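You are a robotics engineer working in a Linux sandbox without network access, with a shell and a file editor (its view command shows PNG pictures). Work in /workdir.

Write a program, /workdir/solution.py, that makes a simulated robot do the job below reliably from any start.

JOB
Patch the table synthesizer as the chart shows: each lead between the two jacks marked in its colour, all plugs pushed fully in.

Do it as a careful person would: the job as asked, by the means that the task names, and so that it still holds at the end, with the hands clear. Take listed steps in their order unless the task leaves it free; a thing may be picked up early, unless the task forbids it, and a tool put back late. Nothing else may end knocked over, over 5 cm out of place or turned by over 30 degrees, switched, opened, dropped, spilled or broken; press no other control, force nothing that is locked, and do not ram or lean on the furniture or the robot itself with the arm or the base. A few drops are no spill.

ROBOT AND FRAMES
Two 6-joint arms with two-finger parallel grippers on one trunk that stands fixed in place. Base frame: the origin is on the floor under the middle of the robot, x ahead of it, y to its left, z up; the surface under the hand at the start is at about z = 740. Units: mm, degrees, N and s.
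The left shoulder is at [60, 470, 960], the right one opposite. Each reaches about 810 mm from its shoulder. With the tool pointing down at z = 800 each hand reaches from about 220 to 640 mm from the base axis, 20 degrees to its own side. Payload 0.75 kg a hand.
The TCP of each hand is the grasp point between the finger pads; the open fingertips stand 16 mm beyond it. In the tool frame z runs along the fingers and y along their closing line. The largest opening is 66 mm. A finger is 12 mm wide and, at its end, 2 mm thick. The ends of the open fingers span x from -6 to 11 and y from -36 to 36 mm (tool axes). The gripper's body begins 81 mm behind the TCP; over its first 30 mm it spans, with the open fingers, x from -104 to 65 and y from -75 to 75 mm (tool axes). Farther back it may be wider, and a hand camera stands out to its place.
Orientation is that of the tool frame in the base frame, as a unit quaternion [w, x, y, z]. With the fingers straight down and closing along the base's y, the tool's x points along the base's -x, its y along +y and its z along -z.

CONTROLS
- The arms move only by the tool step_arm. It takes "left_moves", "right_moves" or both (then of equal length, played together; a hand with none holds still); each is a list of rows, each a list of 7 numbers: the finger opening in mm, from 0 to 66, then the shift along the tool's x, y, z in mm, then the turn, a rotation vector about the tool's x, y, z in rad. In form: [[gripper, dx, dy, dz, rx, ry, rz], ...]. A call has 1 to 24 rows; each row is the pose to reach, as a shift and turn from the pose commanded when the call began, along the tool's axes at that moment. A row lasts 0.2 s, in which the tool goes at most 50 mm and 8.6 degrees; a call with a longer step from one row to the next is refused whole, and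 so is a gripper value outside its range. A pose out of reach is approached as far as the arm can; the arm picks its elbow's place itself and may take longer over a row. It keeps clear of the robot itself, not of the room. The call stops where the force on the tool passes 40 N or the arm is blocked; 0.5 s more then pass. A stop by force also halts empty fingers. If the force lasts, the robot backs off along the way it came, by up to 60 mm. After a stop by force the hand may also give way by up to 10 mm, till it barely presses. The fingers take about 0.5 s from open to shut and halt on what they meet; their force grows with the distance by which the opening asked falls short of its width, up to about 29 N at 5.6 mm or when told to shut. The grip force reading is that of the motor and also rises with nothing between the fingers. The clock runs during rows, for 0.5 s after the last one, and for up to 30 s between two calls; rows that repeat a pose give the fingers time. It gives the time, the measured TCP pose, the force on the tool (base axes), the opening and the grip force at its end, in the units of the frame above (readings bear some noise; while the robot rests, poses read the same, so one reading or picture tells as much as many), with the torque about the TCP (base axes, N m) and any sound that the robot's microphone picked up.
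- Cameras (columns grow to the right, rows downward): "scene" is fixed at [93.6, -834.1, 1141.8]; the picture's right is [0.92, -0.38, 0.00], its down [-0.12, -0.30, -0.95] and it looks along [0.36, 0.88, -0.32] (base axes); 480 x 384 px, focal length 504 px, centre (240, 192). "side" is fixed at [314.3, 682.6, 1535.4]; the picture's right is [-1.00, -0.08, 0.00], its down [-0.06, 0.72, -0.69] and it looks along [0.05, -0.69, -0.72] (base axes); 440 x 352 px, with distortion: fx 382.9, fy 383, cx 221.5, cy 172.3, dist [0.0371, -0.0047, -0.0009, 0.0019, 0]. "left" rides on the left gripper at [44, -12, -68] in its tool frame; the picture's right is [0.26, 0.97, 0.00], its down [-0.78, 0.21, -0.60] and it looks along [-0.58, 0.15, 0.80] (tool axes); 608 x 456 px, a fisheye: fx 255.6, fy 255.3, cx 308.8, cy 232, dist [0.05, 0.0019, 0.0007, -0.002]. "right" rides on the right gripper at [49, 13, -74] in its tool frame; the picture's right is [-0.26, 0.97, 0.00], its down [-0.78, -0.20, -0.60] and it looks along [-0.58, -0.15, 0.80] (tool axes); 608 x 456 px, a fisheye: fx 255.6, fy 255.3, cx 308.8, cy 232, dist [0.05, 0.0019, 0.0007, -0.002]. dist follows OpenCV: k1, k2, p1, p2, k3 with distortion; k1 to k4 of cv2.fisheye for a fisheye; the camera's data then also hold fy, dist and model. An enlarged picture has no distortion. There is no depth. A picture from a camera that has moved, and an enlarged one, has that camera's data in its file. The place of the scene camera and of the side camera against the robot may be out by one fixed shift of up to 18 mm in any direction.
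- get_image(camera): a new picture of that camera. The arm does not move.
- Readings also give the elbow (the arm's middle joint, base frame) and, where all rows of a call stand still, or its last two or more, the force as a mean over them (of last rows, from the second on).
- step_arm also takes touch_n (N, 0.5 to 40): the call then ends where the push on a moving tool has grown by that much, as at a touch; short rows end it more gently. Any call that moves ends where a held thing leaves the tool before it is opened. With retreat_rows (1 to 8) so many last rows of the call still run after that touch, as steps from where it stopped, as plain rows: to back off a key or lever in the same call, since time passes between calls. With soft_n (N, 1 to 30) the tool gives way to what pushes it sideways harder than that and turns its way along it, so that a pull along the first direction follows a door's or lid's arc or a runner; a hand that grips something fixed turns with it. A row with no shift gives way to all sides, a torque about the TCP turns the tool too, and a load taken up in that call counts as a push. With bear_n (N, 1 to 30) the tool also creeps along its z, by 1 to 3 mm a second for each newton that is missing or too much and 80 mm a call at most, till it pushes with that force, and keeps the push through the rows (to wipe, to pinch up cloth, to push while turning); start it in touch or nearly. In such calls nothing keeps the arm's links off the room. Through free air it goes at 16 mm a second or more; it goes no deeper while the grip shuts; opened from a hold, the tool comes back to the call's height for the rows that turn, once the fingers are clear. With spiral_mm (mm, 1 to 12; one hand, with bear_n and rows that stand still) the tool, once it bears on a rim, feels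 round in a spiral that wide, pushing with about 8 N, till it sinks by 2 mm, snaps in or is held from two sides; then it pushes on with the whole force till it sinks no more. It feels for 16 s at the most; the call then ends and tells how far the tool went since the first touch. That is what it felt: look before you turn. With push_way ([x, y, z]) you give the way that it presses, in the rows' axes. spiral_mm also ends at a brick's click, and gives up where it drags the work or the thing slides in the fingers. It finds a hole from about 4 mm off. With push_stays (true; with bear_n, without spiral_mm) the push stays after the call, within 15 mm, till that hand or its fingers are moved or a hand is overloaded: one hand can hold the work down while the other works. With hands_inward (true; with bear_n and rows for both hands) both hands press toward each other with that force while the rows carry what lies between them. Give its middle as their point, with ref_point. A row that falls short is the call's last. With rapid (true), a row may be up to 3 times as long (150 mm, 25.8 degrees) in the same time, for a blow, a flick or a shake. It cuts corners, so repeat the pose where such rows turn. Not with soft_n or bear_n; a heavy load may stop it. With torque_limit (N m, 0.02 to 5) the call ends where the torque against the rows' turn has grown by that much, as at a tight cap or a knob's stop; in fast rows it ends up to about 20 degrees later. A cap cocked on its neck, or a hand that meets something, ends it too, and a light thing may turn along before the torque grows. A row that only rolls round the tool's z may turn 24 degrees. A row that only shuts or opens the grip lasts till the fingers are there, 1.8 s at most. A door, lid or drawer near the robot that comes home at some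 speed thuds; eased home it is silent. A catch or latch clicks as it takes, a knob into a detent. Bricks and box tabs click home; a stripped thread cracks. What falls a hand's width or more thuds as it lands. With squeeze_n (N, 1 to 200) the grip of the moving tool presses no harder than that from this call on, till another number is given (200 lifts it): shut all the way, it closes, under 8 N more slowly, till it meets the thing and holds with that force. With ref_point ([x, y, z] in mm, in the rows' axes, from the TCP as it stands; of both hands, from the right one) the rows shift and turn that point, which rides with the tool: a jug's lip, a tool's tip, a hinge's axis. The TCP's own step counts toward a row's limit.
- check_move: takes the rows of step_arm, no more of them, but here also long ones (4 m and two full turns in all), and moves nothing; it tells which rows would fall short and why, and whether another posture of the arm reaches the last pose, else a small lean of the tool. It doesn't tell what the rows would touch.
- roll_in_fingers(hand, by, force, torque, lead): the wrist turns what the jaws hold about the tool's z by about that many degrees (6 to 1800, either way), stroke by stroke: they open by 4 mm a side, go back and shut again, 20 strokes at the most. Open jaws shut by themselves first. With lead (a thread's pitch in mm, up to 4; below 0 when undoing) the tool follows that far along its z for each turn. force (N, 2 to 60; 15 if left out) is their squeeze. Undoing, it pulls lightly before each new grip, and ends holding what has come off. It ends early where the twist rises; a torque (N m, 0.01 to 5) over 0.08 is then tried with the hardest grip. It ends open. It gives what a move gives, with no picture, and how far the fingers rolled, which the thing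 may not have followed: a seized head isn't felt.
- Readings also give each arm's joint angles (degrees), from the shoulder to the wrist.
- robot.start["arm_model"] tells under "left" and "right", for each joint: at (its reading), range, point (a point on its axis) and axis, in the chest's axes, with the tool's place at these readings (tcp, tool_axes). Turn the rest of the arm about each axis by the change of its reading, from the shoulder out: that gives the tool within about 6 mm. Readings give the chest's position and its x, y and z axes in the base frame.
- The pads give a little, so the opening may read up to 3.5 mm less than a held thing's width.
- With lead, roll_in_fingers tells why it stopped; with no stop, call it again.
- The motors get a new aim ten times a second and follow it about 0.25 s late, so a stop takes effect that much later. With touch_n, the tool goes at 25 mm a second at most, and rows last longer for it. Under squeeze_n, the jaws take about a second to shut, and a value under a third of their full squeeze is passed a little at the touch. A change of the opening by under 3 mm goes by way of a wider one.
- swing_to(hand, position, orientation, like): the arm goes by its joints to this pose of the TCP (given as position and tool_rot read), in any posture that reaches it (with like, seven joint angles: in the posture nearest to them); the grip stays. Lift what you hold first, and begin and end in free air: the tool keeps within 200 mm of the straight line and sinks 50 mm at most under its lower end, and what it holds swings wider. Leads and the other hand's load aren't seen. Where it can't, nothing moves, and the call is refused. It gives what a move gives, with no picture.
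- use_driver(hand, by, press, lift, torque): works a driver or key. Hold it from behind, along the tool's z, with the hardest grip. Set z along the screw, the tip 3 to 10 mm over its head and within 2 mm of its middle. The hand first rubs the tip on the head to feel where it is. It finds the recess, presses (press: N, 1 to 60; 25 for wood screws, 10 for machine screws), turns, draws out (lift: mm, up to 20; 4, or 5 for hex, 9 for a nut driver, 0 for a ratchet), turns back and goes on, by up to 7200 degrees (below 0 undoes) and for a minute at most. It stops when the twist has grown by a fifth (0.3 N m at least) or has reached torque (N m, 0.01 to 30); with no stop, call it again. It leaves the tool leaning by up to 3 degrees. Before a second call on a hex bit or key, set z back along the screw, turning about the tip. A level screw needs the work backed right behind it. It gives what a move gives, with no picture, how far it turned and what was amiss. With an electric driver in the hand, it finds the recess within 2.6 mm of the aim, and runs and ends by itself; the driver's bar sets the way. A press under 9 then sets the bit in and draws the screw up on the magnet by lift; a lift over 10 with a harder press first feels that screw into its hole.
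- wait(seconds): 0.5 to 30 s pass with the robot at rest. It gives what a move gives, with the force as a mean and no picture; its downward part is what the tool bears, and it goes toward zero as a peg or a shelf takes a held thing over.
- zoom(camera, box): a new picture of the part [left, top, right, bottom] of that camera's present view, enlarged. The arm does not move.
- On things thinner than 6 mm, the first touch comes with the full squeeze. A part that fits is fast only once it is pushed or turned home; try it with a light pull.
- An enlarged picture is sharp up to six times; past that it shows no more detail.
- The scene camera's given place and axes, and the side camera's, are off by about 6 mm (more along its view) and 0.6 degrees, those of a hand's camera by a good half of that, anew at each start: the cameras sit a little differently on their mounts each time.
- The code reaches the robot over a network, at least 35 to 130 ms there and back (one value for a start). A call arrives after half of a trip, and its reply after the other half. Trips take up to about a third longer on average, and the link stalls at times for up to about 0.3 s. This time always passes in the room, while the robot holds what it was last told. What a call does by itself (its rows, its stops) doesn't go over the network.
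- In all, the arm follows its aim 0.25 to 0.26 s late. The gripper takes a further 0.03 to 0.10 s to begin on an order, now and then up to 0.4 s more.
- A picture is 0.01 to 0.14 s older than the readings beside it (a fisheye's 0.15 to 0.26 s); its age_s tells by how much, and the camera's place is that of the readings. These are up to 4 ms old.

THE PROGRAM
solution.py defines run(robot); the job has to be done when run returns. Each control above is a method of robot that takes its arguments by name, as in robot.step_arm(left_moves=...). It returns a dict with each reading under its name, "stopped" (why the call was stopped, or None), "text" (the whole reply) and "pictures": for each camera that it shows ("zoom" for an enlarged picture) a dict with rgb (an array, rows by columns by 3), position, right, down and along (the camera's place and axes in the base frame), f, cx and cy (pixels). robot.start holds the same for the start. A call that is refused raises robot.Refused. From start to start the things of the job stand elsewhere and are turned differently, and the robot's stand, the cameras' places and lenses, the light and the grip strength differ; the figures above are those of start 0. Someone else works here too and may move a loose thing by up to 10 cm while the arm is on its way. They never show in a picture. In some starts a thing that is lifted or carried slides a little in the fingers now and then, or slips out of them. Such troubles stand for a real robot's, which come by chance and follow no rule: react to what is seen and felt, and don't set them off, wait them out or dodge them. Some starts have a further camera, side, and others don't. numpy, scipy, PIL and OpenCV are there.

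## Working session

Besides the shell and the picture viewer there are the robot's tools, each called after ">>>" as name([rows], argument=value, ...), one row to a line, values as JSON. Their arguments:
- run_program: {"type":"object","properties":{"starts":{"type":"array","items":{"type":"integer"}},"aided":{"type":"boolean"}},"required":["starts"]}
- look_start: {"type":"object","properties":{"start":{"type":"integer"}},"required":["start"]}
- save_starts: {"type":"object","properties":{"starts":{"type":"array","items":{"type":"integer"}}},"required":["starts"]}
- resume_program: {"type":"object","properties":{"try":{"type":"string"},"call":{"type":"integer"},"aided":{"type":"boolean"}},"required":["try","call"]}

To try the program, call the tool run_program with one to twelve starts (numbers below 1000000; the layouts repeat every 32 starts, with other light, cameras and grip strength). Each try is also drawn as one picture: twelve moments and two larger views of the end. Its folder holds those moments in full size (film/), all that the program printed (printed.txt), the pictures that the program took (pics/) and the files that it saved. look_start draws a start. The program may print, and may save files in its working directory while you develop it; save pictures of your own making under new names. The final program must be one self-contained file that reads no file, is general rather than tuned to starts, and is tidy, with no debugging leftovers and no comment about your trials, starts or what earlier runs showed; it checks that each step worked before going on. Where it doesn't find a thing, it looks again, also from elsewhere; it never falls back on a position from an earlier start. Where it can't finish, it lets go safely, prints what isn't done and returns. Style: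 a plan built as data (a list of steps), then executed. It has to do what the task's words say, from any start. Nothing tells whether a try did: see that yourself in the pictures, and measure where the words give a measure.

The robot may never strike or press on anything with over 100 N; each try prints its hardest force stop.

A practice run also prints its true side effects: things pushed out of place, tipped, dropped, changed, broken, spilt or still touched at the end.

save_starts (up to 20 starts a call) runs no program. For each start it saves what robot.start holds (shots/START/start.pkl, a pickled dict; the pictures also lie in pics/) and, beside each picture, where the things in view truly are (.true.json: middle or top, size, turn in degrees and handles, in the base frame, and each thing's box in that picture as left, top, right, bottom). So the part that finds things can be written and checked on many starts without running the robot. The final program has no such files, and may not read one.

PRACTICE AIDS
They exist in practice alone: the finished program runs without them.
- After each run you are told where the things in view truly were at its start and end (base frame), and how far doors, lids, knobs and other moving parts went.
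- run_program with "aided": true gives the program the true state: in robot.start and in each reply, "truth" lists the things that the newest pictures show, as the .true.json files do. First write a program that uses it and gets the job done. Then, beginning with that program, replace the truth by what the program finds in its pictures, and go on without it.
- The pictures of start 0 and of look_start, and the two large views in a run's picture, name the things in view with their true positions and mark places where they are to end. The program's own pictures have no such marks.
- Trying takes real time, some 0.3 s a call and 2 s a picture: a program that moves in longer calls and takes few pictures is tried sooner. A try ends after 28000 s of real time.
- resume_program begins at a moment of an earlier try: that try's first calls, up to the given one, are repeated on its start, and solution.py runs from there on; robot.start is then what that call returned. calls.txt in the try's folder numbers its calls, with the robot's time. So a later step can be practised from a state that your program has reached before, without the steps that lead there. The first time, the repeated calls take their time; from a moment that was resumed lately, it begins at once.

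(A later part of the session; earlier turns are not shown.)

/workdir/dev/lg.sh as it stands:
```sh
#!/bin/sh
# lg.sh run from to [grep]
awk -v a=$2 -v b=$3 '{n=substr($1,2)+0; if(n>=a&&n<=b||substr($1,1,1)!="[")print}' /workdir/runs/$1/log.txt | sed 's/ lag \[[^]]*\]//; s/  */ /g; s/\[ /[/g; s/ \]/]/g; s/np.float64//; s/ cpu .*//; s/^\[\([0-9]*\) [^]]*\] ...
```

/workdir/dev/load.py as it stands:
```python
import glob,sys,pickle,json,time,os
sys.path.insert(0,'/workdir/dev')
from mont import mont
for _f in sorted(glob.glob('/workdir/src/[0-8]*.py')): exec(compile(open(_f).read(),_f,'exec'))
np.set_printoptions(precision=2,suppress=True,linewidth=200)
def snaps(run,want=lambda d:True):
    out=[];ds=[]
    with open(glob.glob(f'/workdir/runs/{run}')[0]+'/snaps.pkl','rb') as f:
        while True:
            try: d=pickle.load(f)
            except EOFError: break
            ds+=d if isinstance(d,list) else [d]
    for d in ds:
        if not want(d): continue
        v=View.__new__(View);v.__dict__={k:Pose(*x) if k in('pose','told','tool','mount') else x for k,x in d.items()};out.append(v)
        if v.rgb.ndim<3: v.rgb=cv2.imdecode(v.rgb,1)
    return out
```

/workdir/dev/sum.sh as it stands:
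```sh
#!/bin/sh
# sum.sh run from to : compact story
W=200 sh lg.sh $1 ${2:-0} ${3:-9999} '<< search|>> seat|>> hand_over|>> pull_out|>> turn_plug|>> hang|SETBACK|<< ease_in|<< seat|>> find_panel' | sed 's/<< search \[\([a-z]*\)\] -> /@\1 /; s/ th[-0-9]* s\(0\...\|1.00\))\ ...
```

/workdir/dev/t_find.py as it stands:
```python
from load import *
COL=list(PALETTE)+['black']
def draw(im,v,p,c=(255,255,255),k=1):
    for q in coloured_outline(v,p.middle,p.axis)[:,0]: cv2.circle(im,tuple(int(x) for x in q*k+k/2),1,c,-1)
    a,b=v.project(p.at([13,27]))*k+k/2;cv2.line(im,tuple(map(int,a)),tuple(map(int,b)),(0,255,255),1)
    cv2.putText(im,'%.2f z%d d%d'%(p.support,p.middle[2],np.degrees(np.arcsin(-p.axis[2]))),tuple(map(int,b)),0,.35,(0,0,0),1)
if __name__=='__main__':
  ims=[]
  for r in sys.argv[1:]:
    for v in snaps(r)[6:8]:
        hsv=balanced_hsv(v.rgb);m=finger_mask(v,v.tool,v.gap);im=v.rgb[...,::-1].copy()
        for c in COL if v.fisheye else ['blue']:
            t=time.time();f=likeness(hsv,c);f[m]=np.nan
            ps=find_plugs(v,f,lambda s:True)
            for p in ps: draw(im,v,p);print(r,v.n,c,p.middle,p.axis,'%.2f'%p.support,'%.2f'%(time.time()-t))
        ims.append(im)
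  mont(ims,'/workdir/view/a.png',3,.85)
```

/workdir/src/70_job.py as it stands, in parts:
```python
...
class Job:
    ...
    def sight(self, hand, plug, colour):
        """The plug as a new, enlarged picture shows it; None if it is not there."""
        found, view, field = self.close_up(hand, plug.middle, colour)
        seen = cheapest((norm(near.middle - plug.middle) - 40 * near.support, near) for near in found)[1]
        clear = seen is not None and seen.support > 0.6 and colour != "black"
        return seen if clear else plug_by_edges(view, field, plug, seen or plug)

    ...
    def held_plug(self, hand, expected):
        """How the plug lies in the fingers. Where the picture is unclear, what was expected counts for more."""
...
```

View /workdir/view/a.png

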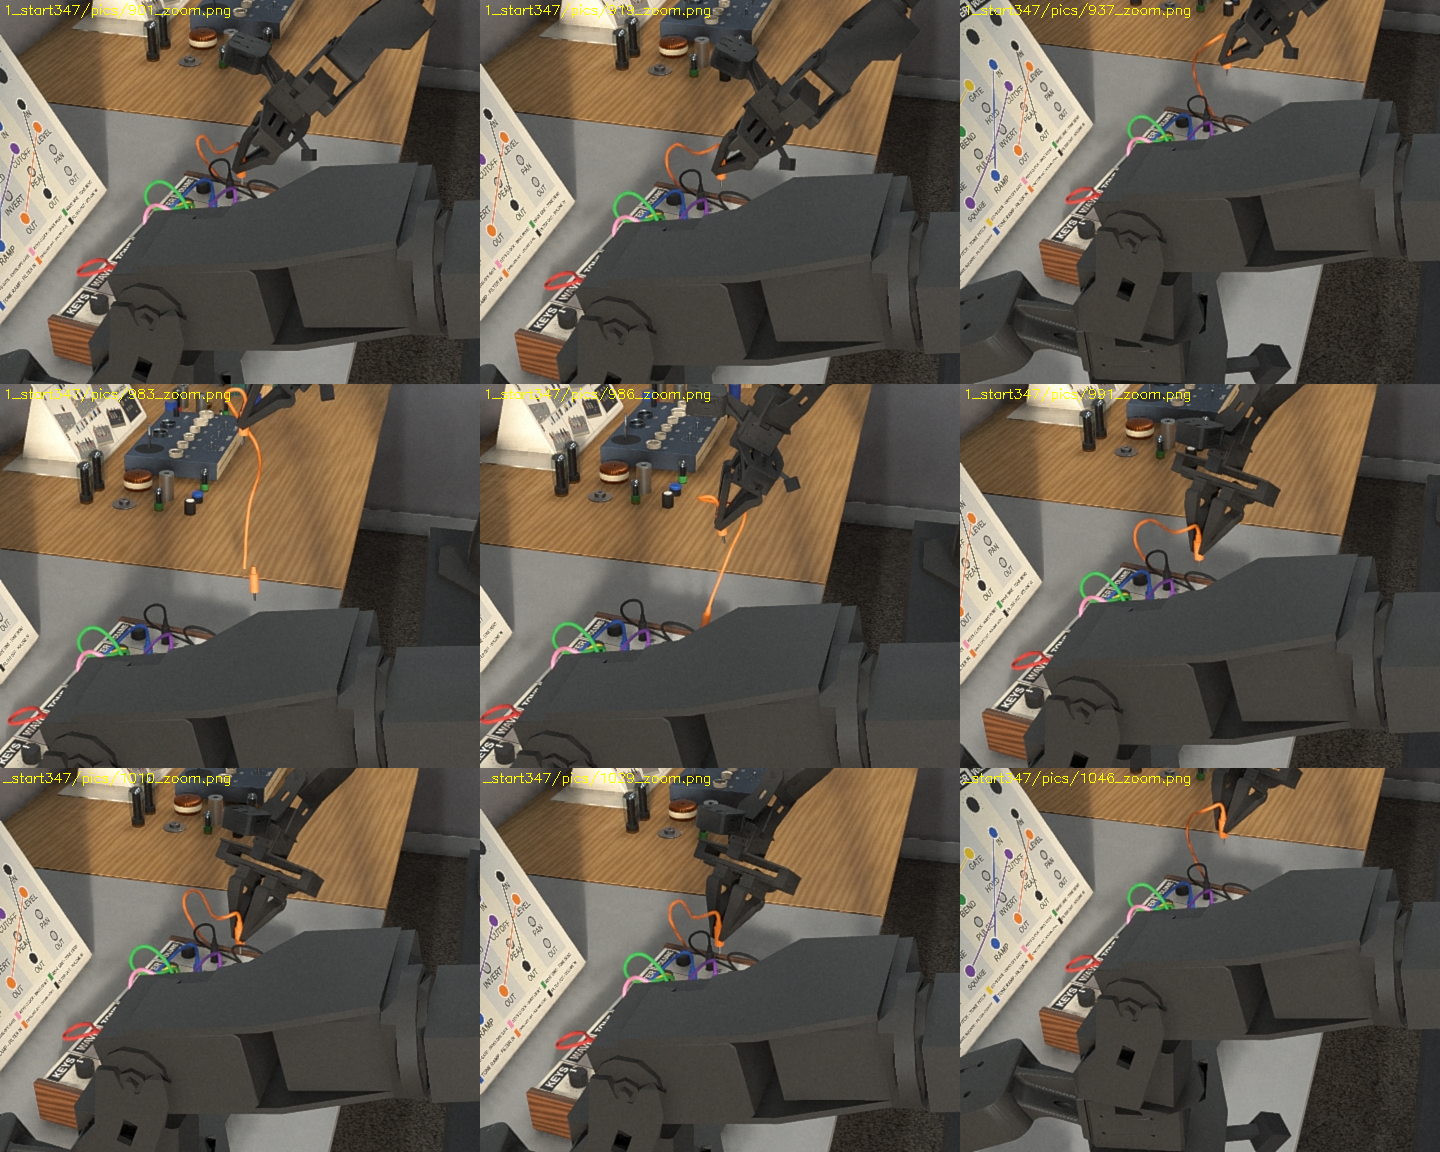

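```bash
cd /workdir/dev && python3 show.py 031_start347 677-680 717 721-722 733 737 749 825 931 935-936; W=150 sh lg.sh 031_start347 715 770 ' move |heard' | sed 's/strain 0.0 //; s/array//; s/.pace.: //' | head -48
```

```text
716 r move [2.3 -141.1 58.9] err [-0.5 0.3 0.7] [-0.2 -0.2 -0.2] F [-1.0, 0.1, 0.7] gap 10.8 25.3 {'rest': 1, 32}
720 r move [21.2 -140.2 33.4] err [0.6 -0.8 -0.8] [-0.1 0.1 0.2] F [-3.3, -2.3, 1.1] gap 10.8 25.0 {15, 'rest': 1}
723 r move [22. -139.8 29.9] err [1.2 -0.3 0.6] [-0. 0.1 0.] F [0.1, 0.6, 1.4] gap 10.8 24.6 strain 0.1 {3}
724 r move [20.5 -139.1 24.7] err [-0.4 0.4 -0.7] [-0.2 -0.2 0.2] F [0.7, -0.8, 3.9] gap 10.8 25.5 strain 0.6 {3, 'push': ([-0., -0., -2.
725 r move [19.9 -139.3 23.] err [-0.9 0.1 -0.6] [-0.2 -0.1 0.2] F [-1.1, 0.2, 3.4] gap 10.8 24.7 strain 0.6 {3, 'push': ([0.38, -0.39, -
726 r move [21. -138.8 15.4] err [0.1 0.7 3.] [-0.2 -0.5 0.4] F [-4.4, -3.1, 15.7] gap 10.8 25.4 strain 2.0 {3, 'push': ([0, 0, -10])}
727 r move [21.3 -138.8 15.] err [0.4 0.6 2.6] [0. -0.4 0.2] F [-2.9, -1.0, 17.5] gap 10.8 24.6 strain 2.1 {3, 'push': ([0, 0, -15])}
728 r move [20.7 -139.2 15.8] err [-0.6 -0.4 -5.2] [-0.3 0.4 -0.] F [5.1, 2.5, -9.0] gap 10.8 25.4 strain 1.3 {3, 'push': ([0., 0., 2.]),
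729 r move [20.9 -139.4 17.6] err [-0.4 -0.5 -4.1] [-0.4 0.4 -0.2] F [-0.6, 0.8, -7.2] gap 10.8 25.1 strain 1.0 {3, 'push': ([0., 0., 6.]
730 r move [25.2 -136.1 32.7] err [3.7 2.6 9.] [0.5 -1. -0.] F [0.6, 0.3, -2.7] gap 10.8 24.8 strain 1.0 {3, 'push': ([2.46, -0.43, 10.])
731 r move [21.4 -138.3 54.1] err [0.1 0.5 -0.9] [0.2 -0.1 -0.2] F [2.8, 1.3, -3.4] gap 10.8 25.6 {15}
732 r move [20.9 -138.1 120.4] err [-0.6 0.3 0.3] [-0.3 -0.3 0.1] F [-0.7, 0.2, -2.4] gap 10.8 25.2 {25}
734 r move [33.5 -127. 59.2] err [0.7 -0. 0.9] [-0.3 0. 0.] F [0.5, 0.7, 2.2] gap 10.8 25.1 {'rest': 1, 32}
738 r move [22. -141.7 33.] err [1. -1.1 -1.3] [-0. -0. -0.2] F [-0.2, 0.0, 1.2] gap 10.8 24.8 {15, 'rest': 1}
741 r move [21.3 -140.5 29.6] err [0.2 0.1 0.4] [-0. -0. 0.] F [-2.7, -1.9, 1.4] gap 10.8 24.7 {3}
742 r move [21. -140.6 23.8] err [-0.1 0. -1.4] [-0.2 0.2 -0.] F [0.5, 0.0, 3.2] gap 10.8 25.0 {3, 'push': ([-0., -0., -2.])}
743 r move [21. -140.6 22.1] err [-0.2 -0. -0.7] [-0. -0.1 -0.1] F [-0.9, 0.4, 4.9] gap 10.8 25.0 {3, 'push': ([0.42, 0.22, -2
744 r move [21.3 -140.3 15.3] err [0.1 0.3 3.] [-0.3 -0.3 0.4] F [-3.9, -2.8, 16.0] gap 10.8 25.0 {3, 'push': ([0, 0, -10])}
745 r move [22. -140.1 14.7] err [0.8 0.5 2.5] [-0.1 -0.3 0.5] F [-3.3, -2.7, 19.4] gap 10.8 24.9 {3, 'push': ([0, 0, -15])}
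746 r move [21.2 -140.5 15.9] err [-0.8 -0.4 -4.8] [-0.2 0.3 -0.1] F [4.2, 3.3, -10.0] gap 10.8 25.2 {3, 'push': ([0., 0., 2.]
747 r move [20.9 -140.5 19.2] err [-1. -0.4 -2.6] [-0.2 0.5 -0.1] F [0.4, 0.9, -6.1] gap 10.8 25.2 {3, 'push': ([0., 0., 6.]),
748 r move [23.5 -139.4 29.3] err [1.4 0.6 4.] [0.3 -0.6 -0.] F [0.9, 0.5, -3.0] gap 10.8 25.0 {3, 'push': ([0., 0., 6.]), 'sq
749 r move [21.7 -139.6 54.8] err [-0.3 0.4 0.1] [0.3 -0. 0.2] F [0.1, 0.4, -2.9] gap 10.8 24.6 {15}
750 r move [20.6 -139.9 118.6] err [-1.2 -0.4 -1.4] [0.1 -0. -0.2] F [1.0, 0.4, -2.1] gap 10.8 24.8 {25}
752 r move [29.1 -158.2 58.4] err [-0.5 -1.9 0.4] [-0.1 0.2 0.1] F [0.8, 0.9, 1.3] gap 10.8 24.8 {'rest': 1, 32}
756 r move [21.6 -140.4 34.7] err [0.6 0.2 0.7] [-0.2 -0. 0.1] F [-2.0, -2.9, 2.1] gap 10.8 25.1 {15, 'rest': 1}
759 r move [21.9 -139.7 28.4] err [1. 0.8 -0.8] [0.1 0.4 -0.1] F [0.7, 0.7, 0.8] gap 10.8 25.0 {3}
760 r move [20.3 -140.4 23.7] err [-0.6 0.2 -1.5] [0. 0. -0.1] F [2.4, 0.3, 2.7] gap 10.8 25.0 {3, 'push': ([-0., -0., -2.])}
761 r move [21.4 -139.9 14.9] err [0.4 0.6 2.6] [-0.2 -0.3 0.2] F [-5.2, -2.8, 15.7] gap 10.8 24.9 {3, 'push': ([0, 0, -10])}
762 r move [21.9 -139.7 14.6] err [0.9 0.8 2.3] [-0.3 -0.5 0.4] F [-4.5, -2.5, 18.7] gap 10.8 24.9 strain 0.1 {3, 'push': ([3, 3, -15])}
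763 r move [21.8 -140.1 14.5] err [0.8 0.4 2.2] [-0.1 -0.5 0.4] F [1.2, -0.6, 18.7] gap 10.8 25.4 strain 0.1 {3, 'push': ([-3, -3, -15])}
764 r move [21.6 -140.4 13.9] err [0.6 0.1 1.6] [-0.2 -0.4 0.3] F [0.3, -2.1, 21.2] gap 10.8 25.2 strain 0.1 {3, 'push': ([0, 0, -21])}
765 r move [21.2 -140.8 15.4] err [-0.4 -0.3 -4.6] [0.1 0.1 -0.2] F [5.0, 4.3, -8.4] gap 10.8 24.2 {3, 'push': ([0., 0., 2.]),
766 r move [20.9 -140.6 19.6] err [-0.7 -0.1 -1.7] [-0.2 0.2 -0.2] F [-0.7, 1.7, -5.7] gap 10.8 25.3 {3, 'push': ([0., 0., 6.]
767 r move [22.4 -139.2 29.4] err [0.7 1.2 3.7] [0.4 -0.6 -0.1] F [0.2, -0.2, -3.3] gap 10.8 25.5 {3, 'push': ([0., 0., 6.]), 
768 r move [21.9 -140.5 53.9] err [0.2 -0. -0.1] [-0. -0.4 -0.2] F [0.1, -0.6, -2.7] gap 10.8 25.2 {15}
769 r move [20.6 -140.3 119.3] err [-1.3 0.1 -0.7] [0.2 0. 0.4] F [0.5, -0.3, -2.5] gap 10.8 24.8 {25}
```

View /workdir/view/a.png

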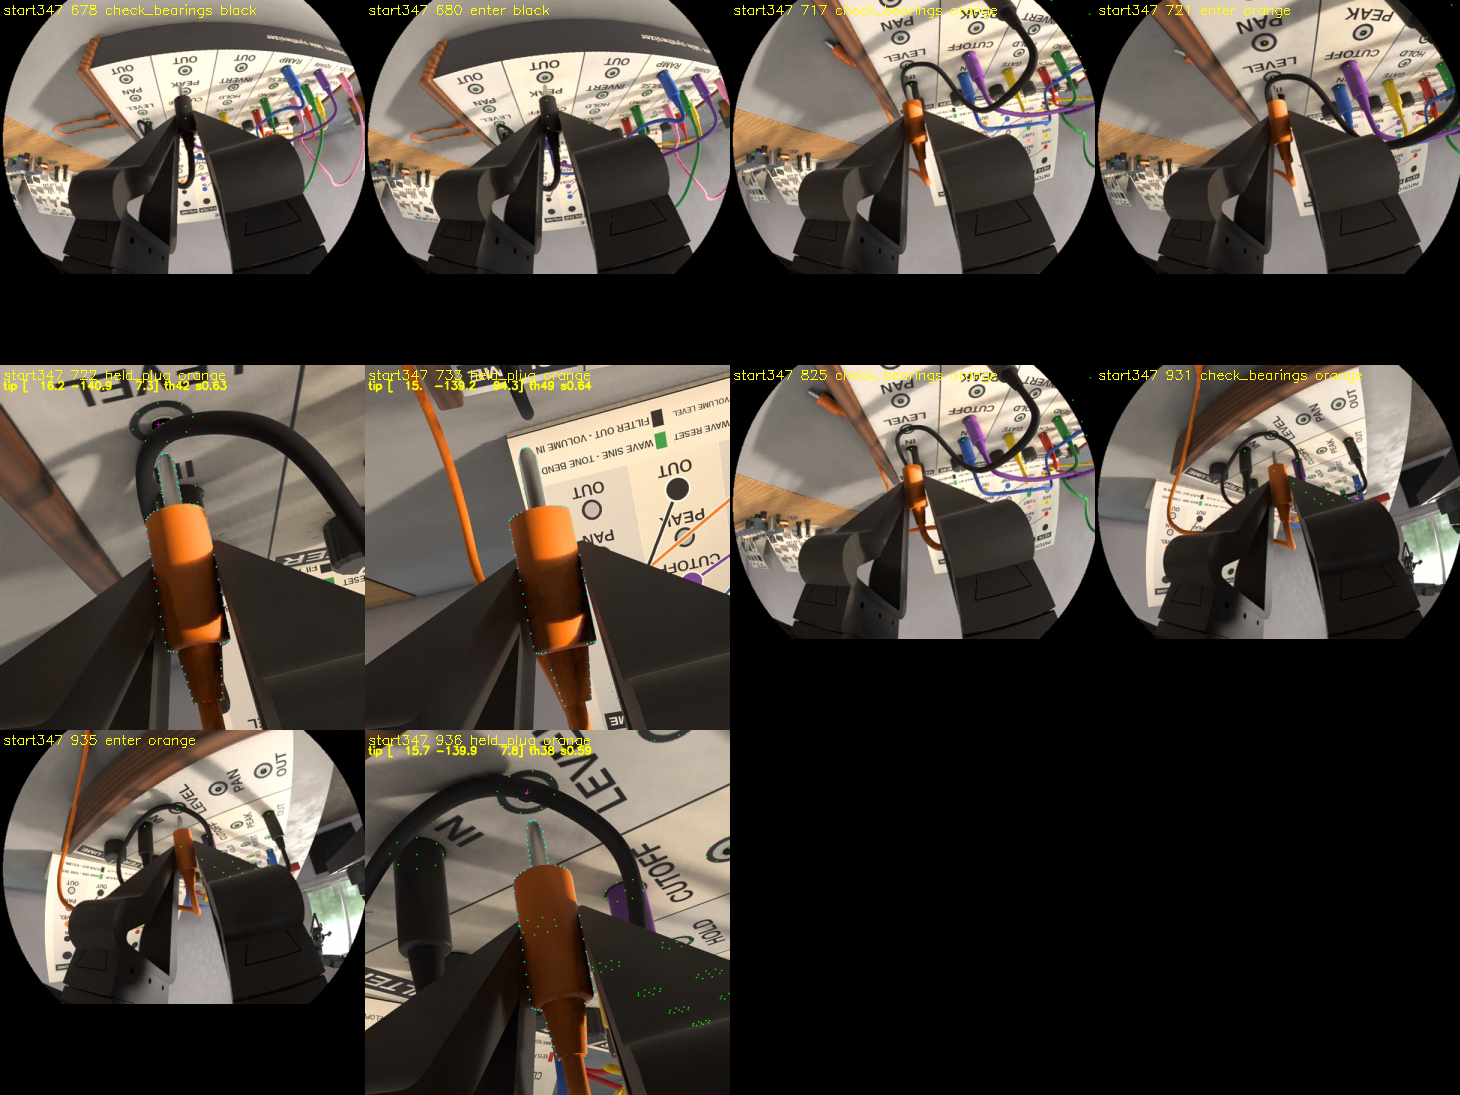

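```bash
cd /workdir/dev && cat > mv.sh <<'EOF'
#!/bin/sh
W=210 sh lg.sh $1 $2 $3 "${4:- move |heard|SETBACK|>> |sight|held_plug|stop}" | sed "s/strain 0.0 //; s/array//; s/.pace.: //; s/'rest': 1,* *//; s/\(err \[[^]]*\]\) \[[^]]*\]/\1/; s/<< held_plug.*->/held/; s/<< sight.*->/sight/; s/\([0-9][0-9]\)\.[0-9]*/\1/g; s/'//g" | cut -c1-130
EOF
sh mv.sh 031_start347 285 300; grep -i knob ../runs/031_start347/*.txt | head -3 | cut -c1-300; sh sum.sh 031_start361 160 480; grep 'bearings True' ../runs/031_start361/log.txt | awk '{n=$1; sub(/.*panel/,""); gsub(/[][]/,""); if ((($1-a)^2+($2-b)^2)>4 || ($4-c)^2>.5) {print n,$0; a=$1;b=$2;c=$4}}'; grep heights_of ../runs/031_start361/log.txt | cut -c1-200
```

```text
285 >> pick [r, Plug([115 35 6.2] [0.71 0.71 -0.01] th91 s0.64), pink]
286 l move [-214 509 181] err [-0.1 0.9 -2.4] F [4.5, 0.0, 0.2] gap 66 0.0 {}
287 r move [101 32 36] err [-2.6 2.5 -0.7] F [0.9, 0.9, 3.2] gap 31 0.0 {opening: 32}
288 sight Plug([114 35 6.7] [0.69 0.72 -0.02] th91 s0.66)
290 r move [102 26 34] err [1.2 -1.6 -2.1] F [1.0, 0.7, 2.2] gap 31 0.0 {opening: 32}
291 sight Plug([115 36 8.2] [0.68 0.73 0.02] th88 s0.82)
292 r move [107 31 25] err [-0.4 -0.3 0.4] F [-7.8, -6.2, 2.4] gap 20 0.1 {opening: 21, 12}
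293 r move [114 35 12] err [0.3 0.5 3.4] F [-7.2, -6.4, 2.3] gap 20 0.1 {8, push: ([0., 0., 0.])}
294 r move [114 35 7.6] err [0.6 0.2 -1.4] F [3.0, 2.9, 10] gap 20 0.0 {8, push: ([-0.33, -0.55, -2.])}
295 r move [114 35 7.6] err [0.1 0. -0.] F [7.3, 6.3, 4.7] gap 20 0.1 {push: ([-0., -0., -2.])}
296 r move [116 35 7.5] err [0. 0. 0.] F [8.9, 7.3, 3.1] gap 10 24 {opening: 0, squeeze_n: 200}
297 r move [111 32 39] err [-1.2 -0.5 -1.9] F [7.2, 6.0, -1.8] gap 10 24 {20}
297 >> turn_plug [r, 5]
299 r move [-85 26 98] err [-1.5 -1.5 -1.3] F [-0.4, 0.6, 0.5] gap 10 25 {32}
turn hang 179 seat1l th45 T OK
198 @yellow [l, [-7.7 251 -47] [-0.79 0.58 -0.2] 0.91 turn 212 seat12l th40 T OK
230 @pink [l, [204 262 -48] [0.21 -0.97 -0.09] 0.90 turn hang 255 seat5l th39 T OK
273 @pink [l, [-4.9 216 -38] [-0.64 0.49 -0.59] 0.92 turn 288 seat3l th38 T OK
306 @green [r, [-124 -255 -48] [0.06 1. 0.06] 0.93 turn hang 330 seat9r th41 T OK
348 @green [r, [30 -191 -33] [-0.18 -0.57 -0.8] 0.89 turn 365 RELAY T 378 pull7l 388 seat6l th41 T OK
404 @blue [l, [14 259 -48] [-0.93 0.35 -0.09] 0.93 turn 413 FINDPANEL 422 SETBACK patch blue - no plug shows between the fingers
457 @blue [l, [124 318 -48] [0.67 0.74 -0.09] 0.84 turn hang 480 seat11l th41 
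[3  478.7  58.3 795.6 3.45
[5  467.8  53.3 795.6 2.87
[8  466.9  56.8 795.5 4.01
[11  467.8  59.4 795.7 4.33
[22  472.6  62.3 795.4 5.17
[415  427.7  73.2 796.2 19.97
[466  431.8  61.6 796.2 20.01
[805 946.3 1723] << heights_of_plugs [r, [12, 16, 17, 20, 19, 21, 15]] -> [ 0.25  0.    0.   -1.25 -1.5   0.    0.  ] cpu 0.99
[812 955.5 1732] << heights_of_plugs [l, [0, 8, 1, 5, 3, 9, 6, 11, 7]] -> [ 0.25  0.25  1.25  0.25  0.    0.   -0.25 -0.25 -0.25] cpu 0.97
```

```bash
cd /workdir && wc -l src/*.py && cat src/00_head.py src/40_arm.py src/50_hand.py src/60_bench.py
```

```text
   11 src/00_head.py
  152 src/10_geometry.py
   15 src/12_search.py
   47 src/15_outline.py
  133 src/20_panel.py
   38 src/25_gripper.py
  230 src/30_plug.py
   53 src/32_held.py
   65 src/35_chart.py
   78 src/40_arm.py
  196 src/50_hand.py
  151 src/60_bench.py
  553 src/70_job.py
   35 src/80_run.py
 1757 total
import contextlib
import copy
import itertools

import cv2
import numpy as np
from scipy.optimize import linear_sum_assignment
from scipy.spatial.transform import Rotation

cv2.setNumThreads(1)

# ---------------------------------------------------------------- the arms

JOINTS = [0, 1, 3, 4, 5, 6]
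SOFTNESS = np.radians([0.22, 0.22, 0.25, 0.4, 0.4, 0.4]) / 1000  # per N mm


class Linkage:
    """One arm's kinematics in the base frame."""

    def __init__(self, model, chest):
        points = np.array(model["point"])
        upper = points[3] - points[1]
        self.shoulder = np.round(chest) + points[1]
        self.lengths = norm(np.array([upper, points[5] - points[3], model["tcp"] - points[5]]))
        ahead = np.cross(model["axis"][1], UP)
        self.crook = np.arctan2(upper @ ahead, upper[2]) - np.radians(model["at"][1])
        self.limits = np.radians(model["range"])[JOINTS]

    def tool(self, q):
        waist = about_z(-q[0])
        forearm = waist @ about_y(q[1] + q[2])
        axes = forearm @ about_z(-q[3]) @ about_y(q[4]) @ about_z(-q[5])
        links = [waist @ about_y(q[1] + self.crook)[:, 2], forearm[:, 2], axes[:, 2]]
        return Pose(axes, self.shoulder + self.lengths @ links)

    def joints(self, tool):
        upper, fore, hand = self.lengths
        wrist = tool.p - hand * tool.R[:, 2] - self.shoulder
        bend = np.arccos(np.clip((wrist @ wrist - upper ** 2 - fore ** 2) / (2 * upper * fore), -1, 0.985))
        lean = np.arctan2(np.hypot(*wrist[:2]), wrist[2]) - np.arctan2(fore * np.sin(bend), upper + fore * np.cos(bend))
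        waist = np.arctan2(wrist[1], wrist[0])
        m = (about_z(waist) @ about_y(lean + bend)).T @ tool.R
        return np.array([-waist, lean - self.crook, bend + self.crook, -np.arctan2(m[1, 2], m[0, 2]),
                         np.arccos(np.clip(m[2, 2], -1, 1)), -np.arctan2(m[2, 1], -m[2, 0])])

    def lags(self, q):
        """The angles by which the joints rest behind their aims after turning backward, and forward."""
        tool = self.tool(q)
        outreach = norm((tool([0, 0, -0.6 * self.lengths[2]]) - self.shoulder)[:2]) - 330
        return np.radians([[-0.14, -0.93 - 0.0047 * outreach, -0.38, -0.13, -0.2, -0.1],
                           [0.14, 0.81 - 0.0013 * outreach, 0.38, 0.13, 0.2, 0.1]])

    def give(self, q, force):
        """The angles by which the joints give when the fingers push with this force."""
        return SOFTNESS * (force @ slopes_of(lambda angles: self.tool(angles)(HINGE), q, np.full(6, 1e-4)))


class Calibration:
    """A Kalman filter over the panel's pose and each arm's joint offsets and camera mount."""

    ARM_SPREAD = np.repeat([0.04, 6, 0.008], [6, 3, 3])

    def __init__(self):
        self.state = np.zeros(28)
        self.spread = np.r_[60, 60, 2, 0.2, self.ARM_SPREAD, self.ARM_SPREAD]
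        self.covariance = np.diag(self.spread ** 2)

    @staticmethod
    def panel(state):
        return Pose(about_z(state[3]), state[:3])

    def allow_shift(self, distance):
        """Allows for the synthesizer having been pushed about this far."""
        self.covariance = self.covariance + np.diag(np.r_[distance, distance, 0, distance / 300, np.zeros(24)] ** 2)

    def expect(self, measure, noise):
        """The slopes and the covariance of something that depends on the state."""
        slopes = slopes_of(measure, self.state, self.spread * 1e-3)
        covariance = slopes @ self.covariance @ slopes.T
        return slopes, covariance + np.diag(np.square(noise) + 0.005 * np.diag(covariance))

    def learn(self, slopes, before, change, after):
        """Takes in that the thing expected turned out changed by so much, with this covariance."""
        gain = self.covariance @ slopes.T @ np.linalg.inv(before)
        self.state = self.state + gain @ change
        self.covariance = self.covariance - gain @ (before - after) @ gain.T


def tool_axes(facing, lean=0.0, sway=0.0):
    """Fingers down and the camera looking toward `facing`; a lean points the fingers that way too."""
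    axes = about_z(np.radians(facing)) @ turn([np.radians(sway), 0, 0]) @ about_y(-np.radians(lean))
    return axes * [-1, 1, -1]


def placed(axes, point, on_tool=GRIP):
    """The tool's pose that brings a point of the tool to a point of the room."""
    return Pose(axes, point - axes @ on_tool)


def at_height(pose, height):
    return pose.shifted(UP * (height - pose(GRIP)[2]))


def raised(pose, height):
    return at_height(pose, max(height, pose(GRIP)[2]))


class Setback(Exception):
    """A step did not work out."""


class Hand:
    """One arm with its gripper and camera. Poses are true ones, in the panel's frame."""

    def __init__(self, robot, name, calibration):
        self.robot, self.name, self.calibration = robot, name, calibration
        self.side = 1 if name == "left" else -1
        first = 4 if name == "left" else 16
        self.offsets, self.mount_error = slice(first, first + 6), slice(first + 6, first + 12)
        self.linkage = Linkage(robot.start["arm_model"][name], robot.start["chest position"])
        self.note(robot.start)
        self.aim, self.opening, self.heard = self.reading, 66.0, set()
        self.lens = View(robot.start["pictures"][name])
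        self.told_mount = self.reading.inverse() @ self.lens.told

    def __str__(self):
        return self.name

    def note(self, reply):
        self.reply = reply
        axes = Rotation.from_quat(np.roll(reply[self.name + "_tool_rot"], -1)).as_matrix()
        self.reading = Pose(axes, reply[self.name + "_position"])
        self.angles = self.linkage.joints(self.reading)
        self.gap, self.force = reply[self.name + "_finger_gap"], reply[self.name + "_wrist_force"]

    def holds_plug(self):
        return self.opening == 0 and 9 < self.gap < 12.8

    def tool_at(self, angles, state):
        return Calibration.panel(state).inverse() @ self.linkage.tool(angles + state[self.offsets])

    def mount_at(self, state):
        return self.told_mount.nudged(state[self.mount_error])

    @property
    def pose(self):
        return self.tool_at(self.angles, self.calibration.state)

    @property
    def mount(self):
        return self.mount_at(self.calibration.state)

    def angles_for(self, pose):
        state = self.calibration.state
        return self.linkage.joints(Calibration.panel(state) @ pose) - state[self.offsets]

    def strain(self, pose):
        """A cost for the arm's posture at this pose; infinite where it is out of reach."""
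        q = self.angles_for(pose)
        low, high = self.linkage.limits.T
        ease = np.degrees(min(3 * min(*(q - low), *(high - q)) - 0.1, q[2] - 0.42, q[4] - 0.25, 1.6 - abs(q[3])))
        return max(12 - ease, 0) ** 2 / 25 if ease > 0 else np.inf

    def way_through(self, goals, pace):
        """Joint angles along straight lines through the goals, one set for each row."""
        way, here = [], self.angles
        for goal in goals:
            there = self.angles_for(goal)
            start, end = self.linkage.tool(here).p, self.linkage.tool(there).p
            turns = [self.linkage.tool(q).R for q in np.linspace(here, there, 5)]
            swing = sum(norm(turn_vector(a.T @ b)) for a, b in zip(turns, turns[1:]))
            count = int(max(norm(end - start) / pace, swing / 0.135)) + 1
            for part in np.arange(1, count) / count:
                axes = self.linkage.tool(here + (there - here) * part).R
                angles = self.linkage.joints(Pose(axes, start + (end - start) * part))
                way.append(np.clip(angles, *(self.linkage.limits + [0.02, -0.02]).T))
            way.append(there)
            here = there
        return way

    def move(self, *goals, opening=None, pace=42, rest=0, push=None, **options):
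        """Goes through the goals, aiming each joint ahead by its lag. Tells whether it got there unhindered.

        Moves that may end in touch with something give the force with which to push on it.
        """
        self.opening = self.opening if opening is None else opening
        force = Calibration.panel(self.calibration.state).R @ (np.zeros(3) if push is None else push)
        aims, last, trend = [self.aim], self.angles, np.full(6, 0.5)
        for angles in self.way_through(goals, pace):
            trend, last = np.clip(trend + (angles - last) / 0.003, 0, 1), angles
            backward, forward = self.linkage.lags(angles)
            aim = self.linkage.tool(angles + backward + trend * (forward - backward) + self.linkage.give(angles, force))
            previous, twist = aims[-1], aims[-1].twist_to(aim)
            count = int(max(norm(twist[:3]) / 49, norm(twist[3:]) / 0.148)) + 1
            aims += [previous.nudged(twist * (i + 1) / count) for i in range(count)]
        unhindered = self.play(aims[1:] + aims[-1:] * rest or aims, options)
        trusted = [1, trend[1] > 0.9, 1, 1, 1, 1]
        miss = self.linkage.tool(last).twist_to(self.linkage.tool(last + (self.angles - last) * trusted))
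        if unhindered and goals and push is None and norm(miss[:3]) < 15:
            self.aim = self.aim.nudged(0.4 * miss)
        held_back = norm(self.linkage.tool(last).p - self.reading.p) > 20 and norm(self.force) > 12
        return unhindered and not held_back

    def reach(self, *goals, **options):
        """A move without which the step cannot go on."""
        if not self.move(*goals, **options):
            raise Setback(f"the {self.name} hand was stopped on its way")

    def creep(self, *goals):
        """Goes through the goals in short moves, so that it soon notices if it is held back."""
        return all(self.move(self.tool_at(angles, self.calibration.state)) for angles in self.way_through(goals, 25))

    def play(self, aims, options):
        while aims:
            steps = [self.aim.inverse() @ aim for aim in aims[:20]]
            rows = [[float(v) for v in (self.opening, *step.p, *turn_vector(step.R))] for step in steps]
            self.note(self.robot.step_arm(**{self.name + "_moves": rows}, **options))
            self.aim, aims = aims[len(rows) - 1], aims[len(rows):]
            self.heard |= {sound for sound in ("snap", "pop") if sound in self.reply["text"]}
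            if self.reply["stopped"] or "out of reach" in self.reply["text"]:
                self.aim = self.reading
                return False
        return True

    def picture(self, around=None, size=180):
        """A picture from the hand's camera, enlarged round a point if one is given."""
        self.lens.pose = self.pose @ self.mount
        if around is None:
            return View(self.robot.get_image(camera=self.name)["pictures"][self.name], self.lens.pose)
        limit = np.array(self.lens.rgb.shape[1::-1]) - size
        corner = np.clip(self.lens.project(around) - np.divide(size, 2), 0, limit)
        box = [int(v) for v in (*corner, *(corner + size))]
        return View(self.robot.zoom(camera=self.name, box=box)["pictures"]["zoom"], self.lens.pose)

    def hidden(self, view):
        """The pixels of a picture just taken that show the fingers or the lens's rim."""
        mask = finger_mask(view, view.pose @ self.mount.inverse(), self.gap)
        return mask | ~view.shows(np.stack(np.indices(mask.shape)[::-1], -1))

    def take_bearings(self, view, jacks, shifts):
        """Corrects the view's pose and the calibration by these jacks. Tells whether it could.

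        Of the distances by which the synthesizer may have shifted, it takes the least that suits the picture.
        """
        def expectation(shift):
            self.calibration.covariance = known
            self.calibration.allow_shift(shift)
            return self.calibration.expect(lambda state: guess.twist_to(self.tool_at(self.angles, state) @ self.mount_at(state)),
                                           [0.7, 0.7, 1.2, 0.003, 0.003, 0.003])

        guess, known = view.pose, self.calibration.covariance
        seen = identify_jacks(view, expectation(max(shifts))[1], jacks)
        for shift in shifts if seen else ():
            (rough, points, bearings), (slopes, before) = seen, expectation(shift)
            pose, after, _ = fit_camera(rough, guess, np.linalg.inv(before), points, bearings, 0.001, 8)
            change, misfits = guess.twist_to(pose), norm(bearings - bearing_model(pose, points)[0])
            if np.quantile(misfits, 0.3, method="lower") < 0.003 and change @ np.linalg.solve(before, change) < 14 + shift:
                self.calibration.learn(slopes, before, change, after)
                view.pose = pose
                return True
        self.calibration.covariance = known
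        return False

    def sight_fingertips(self):
        """How clearly the fingertips' outline shows, and where the point between them lies in the camera's axes."""
        view, mount = self.picture(self.pose(GRIP), 220), self.mount
        view.pose = mount
        grey = cv2.GaussianBlur(cv2.cvtColor(view.rgb, cv2.COLOR_RGB2GRAY).astype(np.float32), (0, 0), 1)
        field = -np.minimum(grey / (0.7 * np.percentile(grey, 90)), 1)
        points = np.concatenate([np.linspace(*edge, 14)[1:-1] for edge in FINGER_EDGES]) + [0, self.gap / 2, 0]
        runs = np.repeat(FINGER_EDGES[:, 1] - FINGER_EDGES[:, 0], 12, 0)
        points, runs = np.r_[points, points * [1, -1, 1]], np.r_[runs, runs * [-1, 1, -1]]
        pairs = np.stack([points, points + unit(np.cross(points - mount.p, runs))], 1)
        shifts = np.mgrid[-8:9:1.3, -8:9:1.3, -21:22:3].reshape(3, -1).T @ mount.R.T
        best = shifts[np.argmax(contrast(field, view.project(pairs[::2] + shifts[:, None, None]), 1.2))]
        shift = fit_outline(lambda by: view.project(pairs + by), field, best, [3, 3, 3], (2, 1, 1, 0.5))
        return contrast(field, view.project(pairs + shift), 0.4), mount.inverse()(GRIP + shift)

    def learn_mount(self, grip):
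        """Takes in where the camera sees the point between the fingertips."""
        slopes, before = self.calibration.expect(lambda state: self.mount_at(state).inverse()(GRIP), np.full(3, 0.25))
        self.calibration.learn(slopes, before, grip - self.mount.inverse()(GRIP), np.zeros((3, 3)))


# ---------------------------------------------------------------- choosing poses

SLANT = 40  # the angle between the fingers and a plug that is ready to go in
SLANTS = (25, 50)  # the range of that angle that will do
BEHIND = 4  # how far the middle of a held plug is to lie behind the hinge
AJAR = 21  # the opening with which the fingers go round a plug
OVERHEAD = 150  # above the loops of the seated leads
CARRYING = 120  # the height at which a plug is carried over the panel
LOW = 50  # just above the seated plugs
HANGING = 270  # the height at which a lead hangs free of the table
ARCH = 35  # how far beyond the fingers a hanging lead's free plug comes down
SPAN = 225  # how far from a cheek a plug can sit while the other one stays on the table


def held_at(slant):
    axis = np.array([np.sin(np.radians(slant)), 0, np.cos(np.radians(slant))])
    return Plug(HINGE - BEHIND * axis, axis)


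def upright(held, facing, point):
    """The tool's pose that stands the held plug upright with its tip at this point."""
    axes = tool_axes(facing, slant_of(held))
    return placed(turn(np.cross(axes @ held.axis, -UP)) @ axes, point, held.at(PIN))


def seated_in(jack):
    return Plug(JACKS[jack] + BODY * UP, -UP)


def hindrance(ends, jack):
    """How much a lead between these two jacks is in the way of a hand that reaches over it for a third."""
    xs, ys, _ = JACKS[sorted(ends, reverse=True)].T
    distance = JACKS[jack, 0] - np.interp(JACKS[jack, 1], ys, xs, np.inf, np.inf)
    return (1 + (JACKS[jack, 1] in ys)) * np.exp(-distance / 40) if distance > -8 else 0


def grips_on(hand, plug):
    """Costs and poses for gripping a plug with its pin on the camera's side and the fingertips clear of the ground."""
    tips = np.array([(x, y, 16) for x in (-1.5, 8.2) for y in (-8, 8)])
    ground = min(ground_under(plug.middle), plug.middle[2] - RADIUS)
    for tilt in range(0, 66, 8):
        for way in np.linspace(0, 360, 1 + tilt // 2, endpoint=False):
            fingers = heading(way) * np.sin(np.radians(tilt)) - UP * np.cos(np.radians(tilt))
            slant, across = angle_between(fingers, plug.axis), unit(np.cross(fingers, plug.axis))
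            if not SLANT - 6 < slant < (115 if tilt < 50 else SLANTS[1]):
                continue
            axes = np.column_stack([np.cross(across, fingers), across, fingers])
            roll = abs(hand.angles_for(Pose(axes, plug.middle))[5] - hand.angles[5])
            cost = (tilt / 22) ** 2 + roll / 2 + 2.5 * (slant > SLANT + 6)
            for skewed, aside in ((0, 0), (0, -2.5), (0, 2.5), (-0.17, 0), (0.17, 0)):
                pose = placed(axes @ about_z(skewed), plug.middle + aside * across, held_at(slant).middle)
                back = max(ground + 0.5 - pose(tips)[:, 2].min(), 0) / -fingers[2]
                if back < 3.5:
                    yield cost + back ** 2 + abs(aside) / 6 + 10 * abs(skewed), pose.shifted(-back * fingers)


def cheapest(options):
    """Of (cost, choice) pairs, the one of least cost; (inf, None) where none will do."""
    return min([(np.inf, None), *options], key=lambda option: option[0])


class Bench:
    """What stands where, and which poses of a hand keep clear of it."""

    def __init__(self):
        self.chart = CHART_STAND
        self.seated = {}  # jack: colour
        self.loose = {}  # colour: plugs, as last seen
        self.veer = 0  # degrees by which to change the usual approach to a jack

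    def crowding(self, hand, poses, gap, but=None):
        """How badly the hand would be hemmed in at each of these poses."""
        balls = hand_balls(gap, hand.mount)
        points = np.array([pose(balls[:, :3]) for pose in poses])
        margins = balls[:, 3] + np.clip((8 - balls[:, 2]) / 5, -2, 8)
        clearance = np.min([points[..., 2] - TABLE, outside(self.chart.inverse()(points), CHART_BOX),
                            *(outside(points, box) for box in CASE)], 0)
        cost = np.max(np.maximum(margins - clearance, 0), 1) ** 2
        rods = [(knob, UP, 5, 11, 0.5) for knob in KNOBS]
        rods += [(plug.at(-9), plug.axis, 18, RADIUS, 0.15) for plugs in self.loose.values() for plug in plugs
                 if plug.support > SURE and (but is None or norm(plug.middle - but.middle) > 9)]
        rods += [(JACKS[jack], UP, *shape) for jack in self.seated if but is None or norm(seated_in(jack).middle - but.middle) > 9
                 for shape in ((23, RADIUS + 1, 0.5), (36, 3, 0.1), (65, 6, 0.005))]
        for foot, way, length, radius, weight in rods:
            if norm(foot - points[:, 0]).min() < 150:
                offsets = points - foot
                distance = norm(offsets - np.clip(offsets @ way, 0, length)[..., None] * way) - radius
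                cost += weight * np.max(np.maximum(np.maximum(margins, 3) - distance, 0), 1) ** 2
        return cost

    def best_of(self, hand, options, gap, but=None):
        """Of (cost, pose, choice) triples, the cost and choice of the best one within reach."""
        options = [(cost + hand.strain(pose), pose, choice) for cost, pose, choice in options]
        options = [option for option in options if np.isfinite(option[0])]
        crowding = self.crowding(hand, [option[1] for option in options], gap, but) if options else []
        return cheapest((cost + more, choice) for (cost, _, choice), more in zip(options, crowding))

    @staticmethod
    def roughly(hand, point, facing, lean, on_tool=GRIP):
        """An easy pose that brings a point of the tool to this point, turned about as asked; None if there is none."""
        options = [((turned ** 2 + 2 * leaned ** 2 + 2 * sway ** 2) / 300,
                    placed(tool_axes(facing + turned, lean + leaned, sway), np.array(point, float), on_tool))
                   for turned in (-50, -20, 0, 20, 50) for leaned in (-24, -12, 0, 12, 24, 40) for sway in (-24, -12, 0, 12, 24)]
        return cheapest((cost + hand.strain(pose), pose) for cost, pose in options)[1]

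    def grasp(self, hand, plug):
        """The cost and the pose of the best grip on a plug; (inf, None) where none will do.

        The pin belongs on the camera's side. Gripped the other way round, the plug can only be moved.
        """
        options = [(cost + extra, pose, pose) for extra, axis in ((0, plug.axis), (20, -plug.axis))
                   for cost, pose in grips_on(hand, Plug(plug.middle, axis))]
        cost, pose = self.best_of(hand, options, AJAR, plug)
        return (cost, pose) if cost < 45 else (np.inf, None)

    def facing(self, hand, held, jack, anchor=None):
        """The cost and the facing with which the hand best seats the held plug in this jack."""
        def cost(facing):
            behind = 0 if anchor is None else max(angle_between(heading(facing), JACKS[anchor] - JACKS[jack]) - 100, 0)
            return ((facing + (15 + self.veer) * hand.side) / 50) ** 2 + (behind / 50) ** 2

        bottom = JACKS[jack] - (PIN - BODY) * UP
        return self.best_of(hand, [(cost(facing), upright(held, facing, bottom), facing)
                                   for facing in range(-120, 121, 6)], AJAR - 3, seated_in(jack))

    def ledge(self, hand, anchor):
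        """The best place on the synthesizer's edge for turning the held plug, and the facing there."""
        places = [([FRONT, y, 0], 0) for y in range(-126, 127, 14)]
        places += [([x, FLANK * hand.side, CASE[1, 1, 2]], -90 * hand.side) for x in range(-48, 113, 16)]
        options = []
        for edge, facing in places:
            cost = norm(hand.pose.p - edge) / 30
            cost += sum(3 * (norm(JACKS[jack] - edge - 25 * heading(facing)) < 20) for jack in self.seated)
            if anchor is not None:
                cost += max(norm(JACKS[anchor] - edge) - 180, 0) / 8
            pose = placed(tool_axes(facing, 20), edge - 14 * heading(facing) - 25 * UP)
            options.append((cost, pose, (np.array(edge), facing)))
        return self.best_of(hand, options, 12)[1]

    def resting_place(self, hand, anchor, facing):
        """A pose in which the hand can lay the held plug on the table."""
        places = [(0, [x, (FLANK + 60) * hand.side, TABLE + 25]) for x in (0, 50)]
        places += [(15, [FRONT - 35, y, TABLE + 25]) for y in range(-150, 151, 50)]
        options = []
        for cost, place in places:
            if anchor is not None:
                cost += ((norm(JACKS[anchor] - place) - 160) / 22) ** 2
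            pose = placed(tool_axes(facing, 10), place)
            options.append((cost, pose, pose))
        return self.best_of(hand, options, AJAR)[1]
```

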